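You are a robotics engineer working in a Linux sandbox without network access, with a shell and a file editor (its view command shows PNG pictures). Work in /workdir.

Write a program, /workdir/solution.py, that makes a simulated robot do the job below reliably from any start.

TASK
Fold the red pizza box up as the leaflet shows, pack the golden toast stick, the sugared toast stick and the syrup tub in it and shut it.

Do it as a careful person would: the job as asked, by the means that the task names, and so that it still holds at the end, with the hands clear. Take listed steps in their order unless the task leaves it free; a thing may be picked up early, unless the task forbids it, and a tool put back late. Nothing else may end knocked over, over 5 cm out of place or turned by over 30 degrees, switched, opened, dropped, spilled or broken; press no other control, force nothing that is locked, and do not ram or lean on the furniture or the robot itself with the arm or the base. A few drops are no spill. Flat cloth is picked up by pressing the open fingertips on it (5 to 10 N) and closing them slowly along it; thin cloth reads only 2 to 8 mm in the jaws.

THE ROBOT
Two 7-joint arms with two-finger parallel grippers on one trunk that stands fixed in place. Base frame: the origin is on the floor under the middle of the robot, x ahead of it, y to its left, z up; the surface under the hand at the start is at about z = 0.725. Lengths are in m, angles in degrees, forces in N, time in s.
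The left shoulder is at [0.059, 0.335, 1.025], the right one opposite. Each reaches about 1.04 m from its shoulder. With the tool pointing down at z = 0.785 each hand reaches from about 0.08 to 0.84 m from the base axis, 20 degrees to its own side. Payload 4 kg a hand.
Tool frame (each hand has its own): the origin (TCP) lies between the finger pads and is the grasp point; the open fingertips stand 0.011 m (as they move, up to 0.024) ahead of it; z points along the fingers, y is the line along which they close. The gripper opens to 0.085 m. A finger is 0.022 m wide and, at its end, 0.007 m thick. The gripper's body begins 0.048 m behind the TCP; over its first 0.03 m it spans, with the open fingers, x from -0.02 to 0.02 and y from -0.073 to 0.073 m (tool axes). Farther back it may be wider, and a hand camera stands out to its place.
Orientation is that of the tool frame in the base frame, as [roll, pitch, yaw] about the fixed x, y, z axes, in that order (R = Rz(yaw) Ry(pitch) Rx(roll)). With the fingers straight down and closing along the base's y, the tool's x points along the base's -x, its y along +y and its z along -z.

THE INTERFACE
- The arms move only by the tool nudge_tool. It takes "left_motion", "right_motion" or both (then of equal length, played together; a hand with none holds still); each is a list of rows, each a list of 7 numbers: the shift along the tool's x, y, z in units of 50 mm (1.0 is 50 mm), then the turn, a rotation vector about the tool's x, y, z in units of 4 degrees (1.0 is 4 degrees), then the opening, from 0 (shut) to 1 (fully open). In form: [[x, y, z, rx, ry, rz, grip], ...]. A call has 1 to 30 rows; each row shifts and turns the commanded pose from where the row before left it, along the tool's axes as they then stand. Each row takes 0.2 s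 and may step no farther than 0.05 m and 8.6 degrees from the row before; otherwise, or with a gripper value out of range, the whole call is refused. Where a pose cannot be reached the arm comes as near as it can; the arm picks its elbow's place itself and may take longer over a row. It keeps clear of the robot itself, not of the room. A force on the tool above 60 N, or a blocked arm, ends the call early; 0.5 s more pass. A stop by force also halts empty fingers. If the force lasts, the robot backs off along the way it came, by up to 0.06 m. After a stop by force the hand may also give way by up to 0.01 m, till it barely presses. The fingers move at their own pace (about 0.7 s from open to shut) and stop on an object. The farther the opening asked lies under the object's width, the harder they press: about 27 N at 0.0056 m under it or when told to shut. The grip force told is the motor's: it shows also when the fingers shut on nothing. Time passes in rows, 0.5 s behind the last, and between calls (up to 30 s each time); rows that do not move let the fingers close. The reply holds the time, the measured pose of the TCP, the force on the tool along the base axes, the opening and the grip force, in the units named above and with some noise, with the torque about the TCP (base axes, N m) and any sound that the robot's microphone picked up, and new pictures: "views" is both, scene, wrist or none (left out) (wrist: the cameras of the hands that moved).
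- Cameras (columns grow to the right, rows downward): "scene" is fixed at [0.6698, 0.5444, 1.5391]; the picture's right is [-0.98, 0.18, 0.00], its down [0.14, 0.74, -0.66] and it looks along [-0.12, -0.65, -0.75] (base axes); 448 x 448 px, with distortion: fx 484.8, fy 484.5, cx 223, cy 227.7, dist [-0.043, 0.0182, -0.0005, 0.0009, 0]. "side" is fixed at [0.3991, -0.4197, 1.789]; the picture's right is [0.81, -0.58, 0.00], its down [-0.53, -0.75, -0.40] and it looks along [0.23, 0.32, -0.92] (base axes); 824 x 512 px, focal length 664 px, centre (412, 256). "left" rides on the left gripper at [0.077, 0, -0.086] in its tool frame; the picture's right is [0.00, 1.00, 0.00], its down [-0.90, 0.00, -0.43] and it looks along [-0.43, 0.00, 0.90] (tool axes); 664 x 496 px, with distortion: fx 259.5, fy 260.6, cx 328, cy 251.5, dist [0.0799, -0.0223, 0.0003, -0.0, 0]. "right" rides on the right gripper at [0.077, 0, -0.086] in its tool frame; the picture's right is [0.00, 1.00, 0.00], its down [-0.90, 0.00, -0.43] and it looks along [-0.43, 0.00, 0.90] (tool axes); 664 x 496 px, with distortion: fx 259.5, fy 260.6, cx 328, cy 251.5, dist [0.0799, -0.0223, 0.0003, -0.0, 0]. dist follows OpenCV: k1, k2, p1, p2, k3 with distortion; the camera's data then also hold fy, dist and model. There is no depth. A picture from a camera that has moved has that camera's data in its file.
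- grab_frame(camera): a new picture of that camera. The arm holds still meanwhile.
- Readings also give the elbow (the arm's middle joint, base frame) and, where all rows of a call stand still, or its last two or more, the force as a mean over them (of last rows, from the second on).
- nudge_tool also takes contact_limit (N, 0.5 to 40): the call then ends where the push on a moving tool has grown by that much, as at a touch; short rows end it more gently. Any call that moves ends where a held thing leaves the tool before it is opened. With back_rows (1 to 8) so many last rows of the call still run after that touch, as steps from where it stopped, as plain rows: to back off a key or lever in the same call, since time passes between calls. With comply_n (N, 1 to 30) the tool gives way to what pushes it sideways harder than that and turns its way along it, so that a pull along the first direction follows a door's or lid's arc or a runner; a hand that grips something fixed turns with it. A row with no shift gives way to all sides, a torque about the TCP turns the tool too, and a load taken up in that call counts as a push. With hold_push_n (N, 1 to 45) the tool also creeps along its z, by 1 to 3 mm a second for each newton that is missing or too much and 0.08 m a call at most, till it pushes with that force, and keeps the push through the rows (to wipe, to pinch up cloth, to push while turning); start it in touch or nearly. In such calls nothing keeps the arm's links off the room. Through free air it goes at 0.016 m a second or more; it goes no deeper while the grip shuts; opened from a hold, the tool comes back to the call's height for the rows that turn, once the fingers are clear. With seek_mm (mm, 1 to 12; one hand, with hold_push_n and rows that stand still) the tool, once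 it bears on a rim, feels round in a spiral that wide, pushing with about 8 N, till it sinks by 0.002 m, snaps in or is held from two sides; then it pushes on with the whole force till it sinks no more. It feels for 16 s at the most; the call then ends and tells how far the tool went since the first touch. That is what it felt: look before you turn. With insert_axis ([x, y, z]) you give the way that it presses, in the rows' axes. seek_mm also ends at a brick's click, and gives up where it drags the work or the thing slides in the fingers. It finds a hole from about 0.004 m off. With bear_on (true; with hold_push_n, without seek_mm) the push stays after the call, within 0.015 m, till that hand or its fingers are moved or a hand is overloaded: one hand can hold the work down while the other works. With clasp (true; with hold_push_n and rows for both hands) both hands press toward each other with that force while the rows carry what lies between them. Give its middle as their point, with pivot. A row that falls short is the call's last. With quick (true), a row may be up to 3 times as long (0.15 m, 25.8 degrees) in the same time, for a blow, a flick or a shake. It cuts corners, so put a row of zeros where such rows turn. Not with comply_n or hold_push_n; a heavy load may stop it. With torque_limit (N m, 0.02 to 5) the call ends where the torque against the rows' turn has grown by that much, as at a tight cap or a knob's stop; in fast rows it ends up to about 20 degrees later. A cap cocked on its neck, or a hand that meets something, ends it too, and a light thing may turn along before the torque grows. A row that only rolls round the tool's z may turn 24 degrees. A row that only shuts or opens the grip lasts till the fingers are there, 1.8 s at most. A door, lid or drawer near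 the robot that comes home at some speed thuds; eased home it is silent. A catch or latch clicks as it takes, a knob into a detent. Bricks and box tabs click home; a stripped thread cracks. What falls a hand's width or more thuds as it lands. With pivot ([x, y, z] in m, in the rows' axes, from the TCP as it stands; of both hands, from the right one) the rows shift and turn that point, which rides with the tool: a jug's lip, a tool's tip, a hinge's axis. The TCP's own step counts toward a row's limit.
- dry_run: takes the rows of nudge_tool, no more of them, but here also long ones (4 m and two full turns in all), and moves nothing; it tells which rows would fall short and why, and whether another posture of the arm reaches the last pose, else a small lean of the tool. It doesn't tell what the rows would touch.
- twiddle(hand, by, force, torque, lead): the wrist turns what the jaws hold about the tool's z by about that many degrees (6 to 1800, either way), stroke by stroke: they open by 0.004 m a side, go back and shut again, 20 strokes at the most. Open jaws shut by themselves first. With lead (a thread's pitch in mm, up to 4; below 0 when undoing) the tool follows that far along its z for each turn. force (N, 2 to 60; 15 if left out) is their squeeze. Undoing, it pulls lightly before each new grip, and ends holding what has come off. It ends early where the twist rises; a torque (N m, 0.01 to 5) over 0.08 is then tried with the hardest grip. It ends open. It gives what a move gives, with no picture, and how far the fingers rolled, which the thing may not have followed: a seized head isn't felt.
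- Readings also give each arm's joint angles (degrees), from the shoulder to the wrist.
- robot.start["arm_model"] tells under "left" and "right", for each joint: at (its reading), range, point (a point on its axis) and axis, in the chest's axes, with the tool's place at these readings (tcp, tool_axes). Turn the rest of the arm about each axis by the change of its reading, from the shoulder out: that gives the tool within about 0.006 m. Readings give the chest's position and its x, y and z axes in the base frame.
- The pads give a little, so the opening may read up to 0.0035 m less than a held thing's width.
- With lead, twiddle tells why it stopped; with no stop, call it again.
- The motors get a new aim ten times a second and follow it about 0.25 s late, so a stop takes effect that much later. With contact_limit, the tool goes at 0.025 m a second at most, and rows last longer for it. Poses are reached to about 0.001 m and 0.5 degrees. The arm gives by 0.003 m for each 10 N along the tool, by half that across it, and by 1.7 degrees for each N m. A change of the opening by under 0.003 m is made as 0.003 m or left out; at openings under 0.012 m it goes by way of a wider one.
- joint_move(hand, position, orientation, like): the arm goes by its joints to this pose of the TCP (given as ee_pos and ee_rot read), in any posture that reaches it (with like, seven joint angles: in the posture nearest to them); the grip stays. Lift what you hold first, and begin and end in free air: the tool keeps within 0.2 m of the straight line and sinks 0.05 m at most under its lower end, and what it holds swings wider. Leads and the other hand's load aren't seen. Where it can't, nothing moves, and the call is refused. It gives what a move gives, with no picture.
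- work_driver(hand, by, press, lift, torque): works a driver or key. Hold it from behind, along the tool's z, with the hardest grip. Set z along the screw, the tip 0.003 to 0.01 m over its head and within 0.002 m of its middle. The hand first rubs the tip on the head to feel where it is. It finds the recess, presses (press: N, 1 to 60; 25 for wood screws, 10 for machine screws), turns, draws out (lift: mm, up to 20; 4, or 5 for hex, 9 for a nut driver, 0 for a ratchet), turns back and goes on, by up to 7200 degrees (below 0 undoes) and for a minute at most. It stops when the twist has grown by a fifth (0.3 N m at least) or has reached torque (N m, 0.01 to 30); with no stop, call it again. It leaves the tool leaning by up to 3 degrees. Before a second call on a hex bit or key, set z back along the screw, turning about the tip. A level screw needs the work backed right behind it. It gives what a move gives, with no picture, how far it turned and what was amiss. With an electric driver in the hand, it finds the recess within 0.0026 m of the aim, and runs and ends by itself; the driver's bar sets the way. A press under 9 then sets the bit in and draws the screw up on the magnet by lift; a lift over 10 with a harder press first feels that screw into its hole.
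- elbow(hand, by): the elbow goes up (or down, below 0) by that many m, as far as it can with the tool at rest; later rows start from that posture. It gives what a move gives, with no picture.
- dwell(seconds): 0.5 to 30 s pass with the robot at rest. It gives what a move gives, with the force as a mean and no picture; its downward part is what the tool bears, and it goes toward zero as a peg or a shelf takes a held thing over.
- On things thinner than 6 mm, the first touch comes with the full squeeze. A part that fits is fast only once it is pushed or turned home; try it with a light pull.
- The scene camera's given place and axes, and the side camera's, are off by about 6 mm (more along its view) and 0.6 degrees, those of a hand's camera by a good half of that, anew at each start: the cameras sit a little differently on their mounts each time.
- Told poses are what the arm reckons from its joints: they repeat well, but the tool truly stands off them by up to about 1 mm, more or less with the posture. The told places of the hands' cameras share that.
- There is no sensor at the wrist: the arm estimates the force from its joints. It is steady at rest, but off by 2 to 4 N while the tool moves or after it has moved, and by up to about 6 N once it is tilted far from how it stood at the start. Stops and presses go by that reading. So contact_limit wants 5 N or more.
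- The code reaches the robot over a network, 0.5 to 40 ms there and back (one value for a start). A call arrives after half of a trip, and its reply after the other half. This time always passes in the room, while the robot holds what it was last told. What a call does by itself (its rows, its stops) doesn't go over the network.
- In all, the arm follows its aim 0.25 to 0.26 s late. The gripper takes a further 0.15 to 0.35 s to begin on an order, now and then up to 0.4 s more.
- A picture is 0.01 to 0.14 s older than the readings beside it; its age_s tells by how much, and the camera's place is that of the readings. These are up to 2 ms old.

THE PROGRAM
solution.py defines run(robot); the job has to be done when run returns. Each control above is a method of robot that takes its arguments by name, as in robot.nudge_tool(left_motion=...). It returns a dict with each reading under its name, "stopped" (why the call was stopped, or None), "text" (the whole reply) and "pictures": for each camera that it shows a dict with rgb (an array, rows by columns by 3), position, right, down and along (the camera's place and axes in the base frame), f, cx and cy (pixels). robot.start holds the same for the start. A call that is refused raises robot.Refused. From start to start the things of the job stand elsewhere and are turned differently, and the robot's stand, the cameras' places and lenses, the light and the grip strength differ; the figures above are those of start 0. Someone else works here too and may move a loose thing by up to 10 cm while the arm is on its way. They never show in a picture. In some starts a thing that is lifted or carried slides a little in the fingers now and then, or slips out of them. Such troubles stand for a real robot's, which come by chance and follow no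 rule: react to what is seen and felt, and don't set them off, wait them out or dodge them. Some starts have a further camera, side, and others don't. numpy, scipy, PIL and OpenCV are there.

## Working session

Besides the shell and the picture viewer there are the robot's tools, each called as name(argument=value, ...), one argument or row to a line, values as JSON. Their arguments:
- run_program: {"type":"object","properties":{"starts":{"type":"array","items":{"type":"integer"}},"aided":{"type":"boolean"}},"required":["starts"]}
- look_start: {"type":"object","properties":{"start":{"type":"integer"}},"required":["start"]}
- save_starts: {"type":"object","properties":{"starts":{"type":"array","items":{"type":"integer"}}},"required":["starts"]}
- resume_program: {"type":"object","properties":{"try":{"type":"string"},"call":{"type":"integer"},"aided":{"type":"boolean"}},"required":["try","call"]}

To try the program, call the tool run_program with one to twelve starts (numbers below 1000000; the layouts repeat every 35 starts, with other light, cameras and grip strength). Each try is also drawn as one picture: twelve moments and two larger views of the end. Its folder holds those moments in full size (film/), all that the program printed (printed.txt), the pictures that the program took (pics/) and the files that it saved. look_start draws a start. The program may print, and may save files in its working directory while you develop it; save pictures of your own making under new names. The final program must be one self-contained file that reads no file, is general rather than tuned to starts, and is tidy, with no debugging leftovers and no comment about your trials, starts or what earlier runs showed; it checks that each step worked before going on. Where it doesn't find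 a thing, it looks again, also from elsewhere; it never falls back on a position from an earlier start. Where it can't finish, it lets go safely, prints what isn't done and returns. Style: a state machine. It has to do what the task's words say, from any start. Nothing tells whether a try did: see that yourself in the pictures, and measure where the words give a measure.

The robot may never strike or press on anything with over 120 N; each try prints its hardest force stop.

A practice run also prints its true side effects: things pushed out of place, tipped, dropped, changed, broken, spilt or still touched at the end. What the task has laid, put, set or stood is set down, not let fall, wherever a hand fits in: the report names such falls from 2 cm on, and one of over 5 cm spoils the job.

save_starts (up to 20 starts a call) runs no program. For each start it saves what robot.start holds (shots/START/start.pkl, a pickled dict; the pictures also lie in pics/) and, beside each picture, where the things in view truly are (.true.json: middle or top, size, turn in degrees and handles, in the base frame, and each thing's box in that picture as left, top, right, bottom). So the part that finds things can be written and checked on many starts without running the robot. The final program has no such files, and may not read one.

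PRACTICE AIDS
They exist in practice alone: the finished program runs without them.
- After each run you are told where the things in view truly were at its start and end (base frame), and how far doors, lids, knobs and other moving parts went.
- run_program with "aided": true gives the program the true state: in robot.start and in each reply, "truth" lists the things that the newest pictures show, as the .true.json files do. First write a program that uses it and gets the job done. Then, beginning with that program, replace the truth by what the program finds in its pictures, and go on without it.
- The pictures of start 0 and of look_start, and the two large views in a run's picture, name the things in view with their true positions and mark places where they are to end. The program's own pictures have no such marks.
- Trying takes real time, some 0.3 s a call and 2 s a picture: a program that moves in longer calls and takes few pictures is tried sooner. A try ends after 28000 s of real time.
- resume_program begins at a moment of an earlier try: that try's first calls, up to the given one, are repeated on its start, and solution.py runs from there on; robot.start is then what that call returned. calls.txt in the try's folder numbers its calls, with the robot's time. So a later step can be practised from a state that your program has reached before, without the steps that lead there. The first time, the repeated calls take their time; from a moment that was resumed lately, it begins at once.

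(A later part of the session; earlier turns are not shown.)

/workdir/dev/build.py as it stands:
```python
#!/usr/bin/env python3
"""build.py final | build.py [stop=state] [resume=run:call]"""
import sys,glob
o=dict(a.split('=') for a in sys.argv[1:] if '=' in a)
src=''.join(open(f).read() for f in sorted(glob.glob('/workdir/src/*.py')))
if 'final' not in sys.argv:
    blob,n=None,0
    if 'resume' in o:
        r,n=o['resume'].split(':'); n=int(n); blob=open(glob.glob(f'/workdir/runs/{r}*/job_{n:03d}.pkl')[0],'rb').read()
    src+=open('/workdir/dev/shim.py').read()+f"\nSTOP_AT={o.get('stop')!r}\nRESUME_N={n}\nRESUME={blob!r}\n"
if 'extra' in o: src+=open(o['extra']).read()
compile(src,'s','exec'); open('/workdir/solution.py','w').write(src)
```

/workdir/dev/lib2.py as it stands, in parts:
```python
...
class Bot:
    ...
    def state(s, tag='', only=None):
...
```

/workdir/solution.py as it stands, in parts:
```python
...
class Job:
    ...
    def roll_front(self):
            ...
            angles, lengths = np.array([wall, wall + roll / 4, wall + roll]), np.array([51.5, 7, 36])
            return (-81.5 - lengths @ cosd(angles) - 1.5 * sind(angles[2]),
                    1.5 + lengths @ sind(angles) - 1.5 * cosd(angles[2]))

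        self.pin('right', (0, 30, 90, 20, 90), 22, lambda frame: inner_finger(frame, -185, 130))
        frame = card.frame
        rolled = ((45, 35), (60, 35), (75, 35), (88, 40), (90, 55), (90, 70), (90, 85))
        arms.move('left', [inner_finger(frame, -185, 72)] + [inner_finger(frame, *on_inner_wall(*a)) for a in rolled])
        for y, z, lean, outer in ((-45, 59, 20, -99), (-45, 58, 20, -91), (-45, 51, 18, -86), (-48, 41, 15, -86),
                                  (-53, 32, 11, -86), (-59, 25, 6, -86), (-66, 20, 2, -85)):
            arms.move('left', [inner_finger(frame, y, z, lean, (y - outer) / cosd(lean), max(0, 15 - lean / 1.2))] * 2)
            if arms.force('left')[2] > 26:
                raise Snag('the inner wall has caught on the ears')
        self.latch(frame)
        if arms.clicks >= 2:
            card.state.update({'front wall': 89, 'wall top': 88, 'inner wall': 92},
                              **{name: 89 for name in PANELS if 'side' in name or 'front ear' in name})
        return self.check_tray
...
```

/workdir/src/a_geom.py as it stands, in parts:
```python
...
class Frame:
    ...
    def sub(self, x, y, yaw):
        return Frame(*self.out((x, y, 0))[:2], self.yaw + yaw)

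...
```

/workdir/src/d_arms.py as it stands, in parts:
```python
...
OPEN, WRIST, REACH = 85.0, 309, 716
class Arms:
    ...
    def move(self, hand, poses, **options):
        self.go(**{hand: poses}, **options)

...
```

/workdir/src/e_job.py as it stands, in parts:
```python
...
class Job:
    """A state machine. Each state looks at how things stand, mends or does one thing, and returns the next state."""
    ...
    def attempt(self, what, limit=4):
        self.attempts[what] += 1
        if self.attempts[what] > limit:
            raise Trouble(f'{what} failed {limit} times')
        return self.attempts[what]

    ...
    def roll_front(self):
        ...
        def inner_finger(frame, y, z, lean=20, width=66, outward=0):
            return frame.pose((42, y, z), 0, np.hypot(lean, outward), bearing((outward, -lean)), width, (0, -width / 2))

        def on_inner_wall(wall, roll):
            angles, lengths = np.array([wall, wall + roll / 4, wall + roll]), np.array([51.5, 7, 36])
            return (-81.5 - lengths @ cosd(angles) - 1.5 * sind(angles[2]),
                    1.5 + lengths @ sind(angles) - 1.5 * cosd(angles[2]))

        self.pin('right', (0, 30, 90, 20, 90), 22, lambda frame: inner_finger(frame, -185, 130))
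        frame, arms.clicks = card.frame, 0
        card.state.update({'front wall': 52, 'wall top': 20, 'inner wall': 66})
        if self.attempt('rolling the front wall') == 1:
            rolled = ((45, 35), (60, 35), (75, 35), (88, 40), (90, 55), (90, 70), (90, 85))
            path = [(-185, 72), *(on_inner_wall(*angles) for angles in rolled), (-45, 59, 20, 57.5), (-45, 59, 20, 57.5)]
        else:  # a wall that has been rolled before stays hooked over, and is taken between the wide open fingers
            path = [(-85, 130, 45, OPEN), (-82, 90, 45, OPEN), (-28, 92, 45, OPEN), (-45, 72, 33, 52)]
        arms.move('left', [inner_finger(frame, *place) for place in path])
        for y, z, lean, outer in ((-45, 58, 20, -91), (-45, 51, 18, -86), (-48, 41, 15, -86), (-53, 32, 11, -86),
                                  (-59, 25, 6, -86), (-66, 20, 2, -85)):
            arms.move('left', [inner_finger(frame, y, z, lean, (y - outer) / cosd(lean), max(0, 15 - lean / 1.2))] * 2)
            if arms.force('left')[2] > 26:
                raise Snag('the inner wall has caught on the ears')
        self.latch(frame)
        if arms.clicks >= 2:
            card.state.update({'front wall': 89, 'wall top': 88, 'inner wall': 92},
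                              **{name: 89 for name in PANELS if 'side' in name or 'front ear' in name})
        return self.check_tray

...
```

```bash
cd /workdir; cat > tmp/ed.py <<'EOF'
import sys; sys.path.insert(0,'dev'); from sub import sub
sub('src/e_job.py',[
(", (-45, 59, 20, 57.5), (-45, 59, 20, 57.5)]","]"),
("(-45, 72, 33, 52)]","(-45, 72, 33, 55)]"),
("""((-45, 58, 20, -91), (-45, 51, 18, -86), (-48, 41, 15, -86), (-53, 32, 11, -86),
                                  (-59, 25, 6, -86), (-66, 20, 2, -85)):""",
"""((-45, 59, 20, -99), (-45, 58, 20, -91), (-45, 51, 18, -86), (-48, 41, 15, -86),
                                  (-53, 32, 11, -86), (-59, 25, 6, -86), (-66, 20, 2, -85)):"""),
])
EOF
python3 tmp/ed.py; cat > tmp/x.py <<'EOF'

_init=Job.__init__
def _init2(self,r):
    _init(self,r); self.attempts['rolling the front wall']=1
Job.__init__=_init2
_rf=Job.roll_front
def roll_front(self):
    if not hasattr(self,'_x'):
        self._x=1; self.card.state.update({'front wall': 52, 'wall top': 20, 'inner wall': 66})
    return _rf(self)
Job.roll_front=roll_front
EOF
python3 dev/build.py resume=056_start12:189 stop=crease_lid extra=tmp/x.py; cat dev/r; ls runs/056_start12 | head -30
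```

```text
#!/bin/bash
# r RUN [nth] : roll details
for d in /workdir/runs/$1*; do echo "-- $(basename $d)"; sed -n '/== roll_front/,/== crease/p' $d/log.txt | grep -v "rise<\|station<\|press<" | sed 's/  */ /g; s/\[ /[/g; s/; the commanded pose.*//; s/-0 /0 /g; s/LS=[0-9]* RS=[0-9]* //; s/<_run_states//; s/ LBE.*//; s/[a-z_<]*roll_front \([lr]\)/\1/; s/ [0-9]*s / /; s/|| [-0-9]* [-0-9]* [0-9]*//; s/BW=-[0-9] //; s/ LFE=\([0-9]*\) RFE=/ \1 /' | cut -c1-130; done
calls.txt
film
film.png
job_000.pkl
job_009.pkl
job_026.pkl
job_062.pkl
job_098.pkl
job_103.pkl
job_119.pkl
job_138.pkl
job_142.pkl
job_165.pkl
job_189.pkl
job_212.pkl
job_235.pkl
job_259.pkl
log.txt
pics
printed.txt
solution.py
view_002_right.pkl
view_004_left.pkl
view_006_scene.pkl
view_013_right.pkl
view_017_right.pkl
view_022_left.pkl
view_026_left.pkl
view_031_right.pkl
view_035_right.pkl
```

resume_program(
  try="056_start12",
  call=189,
  aided=true,
)

```text
start 12: the program ran to its end; ended at 554 s after 95 calls; force stops 0; side effects: none; picture: runs/059_start12/film.png
truly, at the start (base frame, m): red pizza box middle [0.618, -0.195, 0.726], turned 155.0 degrees; golden toast stick middle [0.516, 0.18, 0.743], turned -118.0 degrees; red pizza box inside top [0.617, -0.197, 0.728], turned 155.0 degrees; sugared toast stick middle [0.567, 0.148, 0.743], turned -127.0 degrees; syrup tub middle [0.621, 0.113, 0.747], turned -122.0 degrees; purple straw middle [0.62, 0.3, 0.8], turned 0.0 degrees; yellow straw middle [0.67, 0.3, 0.8], turned 0.0 degrees; serving slate middle [0.571, 0.145, 0.729], turned -122.0 degrees; green straw middle [0.72, 0.3, 0.8], turned 0.0 degrees; purple straw cap middle [0.605, 0.37, 0.735], turned -90.0 degrees; straw holder middle [0.67,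 0.3, 0.741], turned 0.0 degrees; red pizza box right side middle [0.525, -0.153, 0.726], turned to -0.0 degrees (shut 90.0, open 0.0); red pizza box right back ear middle [0.481, -0.25, 0.726], turned to 0.0 degrees (shut 90.0, open 0.0); green straw cap middle [0.67, 0.37, 0.735], turned -90.0 degrees; purple beaker lid middle [0.575, 0.455, 0.735], turned -90.0 degrees; red pizza box right front ear middle [0.57, -0.055, 0.726], turned to -0.0 degrees (shut 90.0, open 0.0)
truly, at the end (base frame, m): red pizza box middle [0.505, -0.178, 0.726], turned -179.0 degrees; golden toast stick middle [0.516, 0.18, 0.743], turned -118.0 degrees; red pizza box inside top [0.505, -0.18, 0.728], turned -179.0 degrees; sugared toast stick middle [0.567, 0.148, 0.743], turned -127.0 degrees; syrup tub middle [0.621, 0.113, 0.747], turned -122.0 degrees; red pizza box right back ear middle [0.455, -0.256, 0.755], turned to 91.6 degrees (shut 90.0, open 0.0); red pizza box right side middle [0.426, -0.179, 0.752], turned to 83.5 degrees (shut 90.0, open 0.0); purple straw middle [0.62, 0.3, 0.8], turned 0.0 degrees; red pizza box inner wall middle [0.504, -0.078, 0.791], turned to 65.8 degrees (shut 90.0, open 0.0); red pizza box left back ear middle [0.558, -0.258, 0.755], turned to 84.3 degrees (shut 90.0, open 0.0); red pizza box right front ear middle [0.454, -0.099, 0.755], turned to 86.2 degrees (shut 90.0, open 0.0); red pizza box back wall middle [0.507, -0.286, 0.727], turned to 0.1 degrees (shut 90.0, open 0.0); red pizza box left side middle [0.585, -0.177, 0.752], turned to 82.7 degrees (shut 90.0, open 0.0); red pizza box wall top middle [0.503, -0.063, 0.769], turned to 13.4 degrees (shut 90.0, open 0.0); yellow straw middle [0.67, 0.3, 0.8], turned 0.0 degrees;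 red pizza box left front ear middle [0.555, -0.097, 0.756], turned to 86.2 degrees (shut 90.0, open 0.0)
truly, parts that move: red pizza box right side turns from 90 (shut) to 0 (open) degrees: -0 at the start, -0 to 87.9 on the way, 83.5 at the end; red pizza box right back ear turns from 90 (shut) to 0 (open) degrees: 0 at the start, 0 to 91.6 on the way, 91.6 at the end; red pizza box right front ear turns from 90 (shut) to 0 (open) degrees: -0 at the start, -0 to 87.8 on the way, 86.2 at the end; red pizza box inner wall turns from 90 (shut) to 0 (open) degrees: 65.9 at the start, 65.7 to 99 on the way, 65.8 at the end; red pizza box left back ear turns from 90 (shut) to 0 (open) degrees: 84.3 at the start, 84.3 to 84.3 on the way, 84.3 at the end; red pizza box left side turns from 90 (shut) to 0 (open) degrees: 82.8 at the start, 82.4 to 90.1 on the way, 82.7 at the end; red pizza box wall top turns from 90 (shut) to 0 (open) degrees: 17.3 at the start, -1.7 to 18.4 on the way, 13.4 at the end; red pizza box back wall turns from 90 (shut) to 0 (open) degrees: 0.1 at the start, -0.1 to 0.2 on the way, 0.1 at the end
['folding the box', 'packing the golden toast stick', 'packing the sugared toast stick', 'packing the syrup tub', 'shutting the box']
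```

```bash
cd /workdir; dev/r 059_start12 | head -60; dev/r 057_start12 | head -30
```

```text
-- 059_start12
== roll_front @ 189 t=381
 SEE 193 right ok (258, 3) at 487 -185 182.9 err -2.1 -0.3 -0.1 FW=52(51) IW=63(66) 1.3s
 SEE 197 left ok (149, 27) at 489 -192 182.7 err -0.3 -7.0 -0.3 0.5s
 [199] l [42 -69 56] e[0 -1 -1] F[0 -2 1] w58/8  FW=73 WT=13 IW=71 86 88
 [200] l [42 -72 50] e[0 0 1] F[0 0 0] w58/0  FW=67 WT=14 IW=66 86 88
 [201] l [41 -70 50] e[-1 -2 -0] F[0 -4 1] w54/12  FW=71 WT=8 IW=73 86 88
 [202] l [41 -68 48] e[-1 -2 4] F[1 -7 8] w53/19  FW=74 IW=81 86 88
 [203] l [40 -68 42] e[-1 -1 6] F[-1 -6 12] w53/20  FW=73 WT=3 IW=86 86 88
 [204] l [39 -71 33] e[-3 -1 5] F[-2 -3 8] w53/19  FW=68 WT=9 IW=94 86 88
 [205] l [37 -74 29] e[-4 -1 6] F[-5 -4 9] w53/18  FW=67 WT=14 IW=97 87 88
 [206] l [36 -75 26] e[-6 0 7] F[-8 0 10] w53/18  FW=67 WT=17 IW=98 87 88
 [207] l [36 -76 25] e[-6 2 8] F[-6 0 13] w53/18  FW=66 WT=18 IW=99 87 87
SNAG roll_front: the pinch has not closed on the front wall
 [208] release<let_go l [38 -76 32] e[0 0 -0] F[-1 1 -0] w67/0 | r [0 30 7] e[0 0 0] F[1 -1 3] w0/12  FW=59 WT=16 IW=66 86 87
 [209] withdraw<let_go l [61 -137 200] e[0 0 -0] F[-2 1 2] w67/0 | r [4 123 199] e[0 0 -1] F[2 0 -0] w0/18  FW=51 WT=16 IW=66 86 8
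== roll_front @ 212 t=423
 SEE 216 right ok (249, 3) at 484 -189 183.9 err -1.6 -0.5 -0.1 FW=51(51) IW=63(66) 1.3s
 SEE 220 left ok (180, 8) at 485 -190 183.8 err -0.7 -1.5 -0.2 0.2s
 [222] l [42 -68 57] e[0 0 -0] F[0 -2 0] w58/6  FW=75 WT=11 IW=72 87 87
 [223] l [43 -73 49] e[1 -1 -0] F[0 0 0] w58/0  FW=67 WT=13 IW=66 86 87
 [224] l [43 -70 49] e[1 -2 -0] F[1 -4 0] w54/11  FW=72 WT=6 IW=74 86 87
 [225] l [42 -69 48] e[0 -3 4] F[1 -6 8] w53/20  FW=74 IW=80 86 87
 [226] l [42 -68 42] e[0 -1 6] F[0 -5 12] w53/20  FW=73 WT=2 IW=86 86 87
 [227] l [40 -71 34] e[-2 -2 5] F[-2 -4 8] w53/20  FW=69 WT=8 IW=93 86 87
 [228] l [38 -73 29] e[-3 -1 6] F[-5 -3 9] w53/19  FW=68 WT=13 IW=95 87 87
 [229] l [37 -76 26] e[-5 0 7] F[-7 0 10] w53/19  FW=67 WT=16 IW=97 86 86
 [230] l [36 -76 26] e[-5 2 9] F[-7 2 12] w53/19  FW=67 WT=18 IW=98 87 87
SNAG roll_front: the pinch has not closed on the front wall
 [231] release<let_go l [39 -77 33] e[1 0 0] F[-1 1 -0] w67/0 | r [-1 30 7] e[0 0 0] F[1 -1 3] w0/12  FW=59 WT=15 IW=66 86 87
 [232] withdraw<let_go l [62 -137 200] e[1 -1 -0] F[0 0 1] w67/0 | r [4 125 200] e[0 1 0] F[0 1 -1] w0/18  FW=51 WT=14 IW=66 RS=84
== roll_front @ 235 t=464
 SEE 239 right ok (247, 2) at 483 -191 184.8 err -2.4 -1.2 -0.2 FW=51(51) IW=62(66) 1.3s
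 SEE 243 right ok (235, 5) at 483 -190 184.8 err -1.8 -0.4 -0.2 0.2s
 [244] haul<ready r [-79 15 25] e[0 0 0] F[2 -2 -0] w3/17  FW=50 WT=14 IW=66 87 87
 [245] haul<ready r [-101 10 26] e[0 0 0] F[2 -2 -0] w3/17  FW=50 WT=14 IW=66 87 87
 [246] haul<ready r [-101 10 100] e[0 1 0] F[3 -1 0] w40/0  FW=50 WT=14 IW=66 86 87
 SEE 250 right ok (262, 1) at 505 -176 179.5 err -1.7 -0.2 -0.5 FW=51(50) IW=61(66) 1.3s
 SEE 254 left ok (194, 7) at 506 -178 179.4 err -1.4 -1.5 -0.6 0.2s
 [256] l [41 -69 55] e[-1 -1 -2] F[0 -2 1] w58/6  FW=74 WT=12 IW=71 86 87
 [257] l [41 -72 50] e[-1 0 1] F[0 -2 0] w58/1  FW=67 WT=12 IW=66 86 87
 [258] l [41 -70 50] e[-1 -2 0] F[1 -5 1] w54/12  FW=73 WT=5 IW=72 86 87
 [259] l [41 -69 48] e[-1 -3 4] F[1 -6 6] w53/20  FW=74 WT=-2 IW=79 87 87
 [260] l [40 -69 42] e[-2 -1 7] F[2 -5 12] w53/20  FW=73 WT=1 IW=84 86 87
 [261] l [39 -71 34] e[-3 -2 5] F[-1 -5 8] w53/20  FW=69 WT=8 IW=90 86 87
 [262] l [37 -74 30] e[-5 -2 6] F[-6 -5 10] w53/20  FW=67 WT=13 IW=93 86 87
 [263] l [35 -76 27] e[-6 0 8] F[-7 -2 9] w53/20  FW=67 WT=16 IW=95 88 87
 [264] l [34 -77 26] e[-7 0 9] F[-7 0 11] w53/19  FW=66 WT=18 IW=96 87 86
SNAG roll_front: the pinch has not closed on the front wall
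 [265] release<let_go l [35 -78 32] e[-1 -1 0] F[-1 0 1] w67/0 | r [0 30 7] e[0 0 0] F[0 -1 4] w0/13  FW=58 WT=14 IW=66 86 86
 [266] withdraw<let_go l [63 -138 201] e[0 0 1] F[-1 1 1] w67/0 | r [-1 124 200] e[0 0 -0] F[3 -1 -0] w0/17  FW=51 WT=13 IW=66 86 
== roll_front @ 269 t=523
 SEE 273 right ok (257, 3) at 503 -179 180.4 err -1.5 -0.8 -0.6 FW=51(51) IW=62(66) 1.4s
 SEE 277 left ok (171, 17) at 504 -180 180.3 err -1.0 -1.7 -0.7 0.2s
TROUBLE rolling the front wall failed 4 times
 [280] release<let_go l [42 -216 118] e[0 0 -0] F[0 1 1] w67/0 | r [0 30 7] e[0 0 1] F[2 0 1] w0/12  FW=51 WT=13 IW=66 86 86
 [281] withdraw<let_go l [42 -310 212] e[0 0 -0] F[0 -1 1] w67/0 | r [1 126 200] e[0 1 -0] F[2 -1 -2] w0/18  IW=66
['folding the box', 'packing the golden toast stick', 'packing the sugared toast stick', 'packing the syrup tub', 'shutting the bo
-- 057_start12
== roll_front @ 165 t=333
 SEE 169 right ok (228, 6) at 512 -178 181.7 err -2.2 0.3 -0.3 FW=39(41) IW=21(21) 1.1s
 SEE 173 left ok (226, 17) at 513 -183 181.5 err -0.6 -5.2 -0.5 0.2s
 [175] l [42 -74 54] e[0 0 1] F[0 -2 4] w67/1  FW=91 WT=17 IW=62 92 92
 [176] l [42 -71 51] e[0 1 2] F[0 0 4] w59/2  FW=90 WT=17 IW=70 90 90
 [177] l [42 -67 51] e[0 1 2] F[-1 0 4] w49/1  FW=89 WT=15 IW=75 90 90
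 [178] l [42 -65 46] e[0 0 1] F[0 0 4] w44/0  FW=89 WT=15 IW=87 89 89
 [179] l [43 -67 37] e[1 0 1] F[0 2 3] w40/1  FW=89 WT=15 IW=104 89 89
 [180] l [43 -67 33] e[1 3 4] F[0 3 6] w34/3  FW=90 WT=16 IW=112 90 90
 [181] l [43 -67 31] e[1 5 7] F[-1 5 10] w31/10  FW=90 WT=20 IW=116 90 90
 [182] l [42 -69 29] e[1 6 9] F[-1 6 12] w28/19  FW=90 WT=26 IW=117 90 90
 [183] l [43 -74 23] e[1 4 6] F[1 5 10] w18/18  FW=90 WT=42 IW=121 90 90
 [184] r [-52 -76 66] e[0 0 0] F[1 1 0] w0/18  FW=90 WT=59 IW=120 90 90
 [185] r [-52 -77 57] e[0 -1 11] F[5 0 18] w0/18  tilt 1 FW=90 WT=60 IW=119 90 90
 [186] r [-52 -77 57] e[0 -1 18] F[9 1 30] w0/18  tilt 1 FW=90 WT=61 IW=118 90 90
 !! 187 ['heard: click, click']
 [187] l [40 -79 8] e[-2 -1 11] F[1 -4 18] w9/16  tilt 1 FW=90 WT=89 IW=91 90 90
 [188] l [41 -80 9] e[0 -1 0] F[-1 2 1] w34/0  tilt 1 FW=90 WT=90 IW=90 90 90
 [189] l [40 -80 100] e[0 -1 0] F[-1 1 2] w34/0 | r [-52 29 100] e[0 -1 -0] F[0 -1 -1] w0/17  FW=89 WT=89 IW=90 90 90
== check_tray @ 189 t=375
 SEE 194 right ok (178, 1) at 514 -177 181.2 err -1.2 -0.0 -0.8 FW=91(89) 0.7s
== crease_lid @ 194 t=385
```

```bash
cd /workdir; cat > tmp/ed.py <<'EOF'
import sys; sys.path.insert(0,'dev'); from sub import sub
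s=open('src/e_job.py').read()
a=s.index("        if self.attempt('rolling the front wall') == 1:"); b=s.index("            arms.move('left', [inner_finger(frame, y, z, lean, (y - outer)")
s=s[:a]+'''        if self.attempt('rolling the front wall') == 1:
            rolled = ((45, 35), (60, 35), (75, 35), (88, 40), (90, 55), (90, 70), (90, 85))
            approach = [(-185, 72), *(on_inner_wall(*angles) for angles in rolled)]
            closing = [(-45, 59, 20, -99), (-45, 58, 20, -91)]
        else:  # a wall that has been rolled before stays hooked over, and is taken between the wide open fingers
            approach = [(y, z, 45, OPEN) for y, z in ((-85, 130), (-82, 90), (-25, 92))]
            closing = [(-42, 78, 40, -85), (-47, 68, 32, -85), (-47, 58, 22, -85)]
        arms.move('left', [inner_finger(frame, *place) for place in approach])
        for y, z, lean, outer in closing + [(-45, 51, 18, -86), (-48, 41, 15, -86), (-53, 32, 11, -86),
                                            (-59, 25, 6, -86), (-66, 20, 2, -85)]:
'''+s[b:]
open('src/e_job.py','w').write(s)
EOF
python3 tmp/ed.py; python3 dev/build.py resume=056_start12:189 stop=crease_lid extra=tmp/x.py
```

```text
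(no output)
```

resume_program(
  try="056_start12",
  call=189,
  aided=true,
)

```text
start 12: the program ran to its end; ended at 431 s after 31 calls; force stops 0; side effects: none; picture: runs/060_start12/film.png
truly, at the start (base frame, m): red pizza box middle [0.618, -0.195, 0.726], turned 155.0 degrees; golden toast stick middle [0.516, 0.18, 0.743], turned -118.0 degrees; red pizza box inside top [0.617, -0.197, 0.728], turned 155.0 degrees; sugared toast stick middle [0.567, 0.148, 0.743], turned -127.0 degrees; syrup tub middle [0.621, 0.113, 0.747], turned -122.0 degrees; purple straw middle [0.62, 0.3, 0.8], turned 0.0 degrees; yellow straw middle [0.67, 0.3, 0.8], turned 0.0 degrees; serving slate middle [0.571, 0.145, 0.729], turned -122.0 degrees; green straw middle [0.72, 0.3, 0.8], turned 0.0 degrees; purple straw cap middle [0.605, 0.37, 0.735], turned -90.0 degrees; straw holder middle [0.67, 0.3, 0.741], turned 0.0 degrees; red pizza box right side middle [0.525, -0.153, 0.726], turned to -0.0 degrees (shut 90.0, open 0.0); red pizza box right back ear middle [0.481, -0.25, 0.726], turned to 0.0 degrees (shut 90.0, open 0.0); green straw cap middle [0.67, 0.37, 0.735], turned -90.0 degrees; purple beaker lid middle [0.575, 0.455, 0.735], turned -90.0 degrees; red pizza box right front ear middle [0.57, -0.055, 0.726], turned to -0.0 degrees (shut 90.0, open 0.0)
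truly, at the end (base frame, m): red pizza box middle [0.49, -0.186, 0.727], turned -177.0 degrees; golden toast stick middle [0.516, 0.18, 0.743], turned -118.0 degrees; red pizza box inside top [0.49, -0.187, 0.728], turned -177.0 degrees; sugared toast stick middle [0.567, 0.148, 0.743], turned -127.0 degrees; syrup tub middle [0.621, 0.113, 0.747], turned -122.0 degrees; red pizza box wall top middle [0.485, -0.107, 0.778], turned to 89.5 degrees (shut 90.0, open 0.0); red pizza box right side middle [0.413, -0.19, 0.752], turned to 89.3 degrees (shut 90.0, open 0.0); red pizza box right front ear middle [0.438, -0.11, 0.752], turned to 89.6 degrees (shut 90.0, open 0.0); red pizza box inner wall middle [0.486, -0.111, 0.752], turned to 89.7 degrees (shut 90.0, open 0.0); red pizza box front wall middle [0.485, -0.104, 0.752], turned to 89.4 degrees (shut 90.0, open 0.0); red pizza box right back ear middle [0.446, -0.266, 0.752], turned to 91.6 degrees (shut 90.0, open 0.0); red pizza box left side middle [0.567, -0.181, 0.752], turned to 89.3 degrees (shut 90.0, open 0.0); red pizza box left back ear middle [0.543, -0.264, 0.752], turned to 84.3 degrees (shut 90.0, open 0.0); red pizza box back wall middle [0.496, -0.293, 0.727], turned to -0.0 degrees (shut 90.0, open 0.0); serving slate middle [0.571, 0.145, 0.729], turned -122.0 degrees; purple straw middle [0.62, 0.3, 0.8], turned 0.0 degrees
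truly, parts that move: red pizza box right side turns from 90 (shut) to 0 (open) degrees: -0 at the start, -0 to 89.3 on the way, 89.3 at the end; red pizza box right back ear turns from 90 (shut) to 0 (open) degrees: 0 at the start, 0 to 91.6 on the way, 91.6 at the end; red pizza box right front ear turns from 90 (shut) to 0 (open) degrees: -0 at the start, -0 to 90 on the way, 89.6 at the end; red pizza box inner wall turns from 90 (shut) to 0 (open) degrees: 65.9 at the start, 65.4 to 122.8 on the way, 89.7 at the end; red pizza box left back ear turns from 90 (shut) to 0 (open) degrees: 84.3 at the start, 84.3 to 84.3 on the way, 84.3 at the end; red pizza box left side turns from 90 (shut) to 0 (open) degrees: 82.8 at the start, 82.3 to 89.3 on the way, 89.3 at the end; red pizza box wall top turns from 90 (shut) to 0 (open) degrees: 17.3 at the start, 17.2 to 90.8 on the way, 89.5 at the end; red pizza box back wall turns from 90 (shut) to 0 (open) degrees: 0.1 at the start, -1.4 to 0.2 on the way, -0 at the end
STOPPED AT crease_lid
```

```bash
cd /workdir; dev/r 060_start12 | head -30
```

```text
-- 060_start12
== roll_front @ 189 t=381
 SEE 193 right ok (258, 3) at 487 -185 182.9 err -2.1 -0.3 -0.1 FW=52(51) IW=63(66) 1.3s
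 SEE 197 left ok (175, 17) at 488 -186 182.8 err -1.3 -1.5 -0.2 0.2s
 [199] l [41 -56 62] e[-1 -1 0] F[0 -1 1] w85/0  FW=81 WT=17 IW=66 88 88
 [200] l [42 -64 60] e[0 -1 0] F[2 -1 1] w57/1  FW=84 WT=17 IW=65 88 88
 [201] l [41 -67 57] e[-1 -1 1] F[1 -2 0] w45/1  FW=84 WT=17 IW=65 88 89
 [202] l [41 -66 51] e[0 0 1] F[-1 -1 0] w41/0  FW=85 WT=20 IW=75 89 89
 [203] l [42 -66 45] e[0 0 1] F[-2 -2 1] w44/1  FW=82 WT=23 IW=84 88 88
 !! 204 ['stopped in row 2 (left hand): the held thing left the tool
 [205] l [42 -67 37] e[0 0 1] F[0 0 4] w39/0  FW=85 WT=24 IW=96 89 89
 [206] l [43 -68 29] e[1 1 -0] F[1 3 2] w34/1  FW=88 WT=28 IW=108 89 89
 [207] l [43 -72 24] e[1 1 1] F[0 5 1] w28/1  FW=90 WT=32 IW=119 90 90
 [208] l [42 -73 22] e[0 2 2] F[-1 4 4] w20/2  FW=90 WT=38 IW=123 90 90
 [209] l [42 -78 18] e[0 0 1] F[-1 -1 3] w9/22  FW=90 WT=58 IW=121 90 90
 [210] r [-52 -76 66] e[0 0 -0] F[1 -1 1] w0/18  FW=90 WT=59 IW=120 90 90
 [211] r [-53 -77 57] e[-1 -1 11] F[5 0 18] w0/17  tilt 1 FW=90 WT=60 IW=120 90 90
 [212] r [-53 -77 57] e[-1 -1 19] F[9 2 33] w0/18  tilt 1 FW=90 WT=60 IW=119 90 90
 !! 213 ['heard: click, click']
 [213] l [41 -77 11] e[0 1 14] F[3 -6 24] w10/22  tilt 1 FW=90 WT=89 IW=91 90 90
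 [214] l [42 -77 11] e[0 0 -0] F[-1 1 0] w34/0  tilt 1 FW=90 WT=91 IW=90 90 90
 [215] l [41 -77 100] e[0 0 -0] F[-2 1 2] w34/0 | r [-52 30 100] e[0 0 0] F[1 -1 0] w0/18  FW=89 WT=90 IW=90 90 90
== check_tray @ 215 t=422
 SEE 220 right ok (177, 1) at 489 -186 182.9 err -0.9 0.4 -0.1 FW=91(89) 0.8s
== crease_lid @ 220 t=431
```

```bash
cd /workdir; python3 dev/build.py
```

```text
(no output)
```

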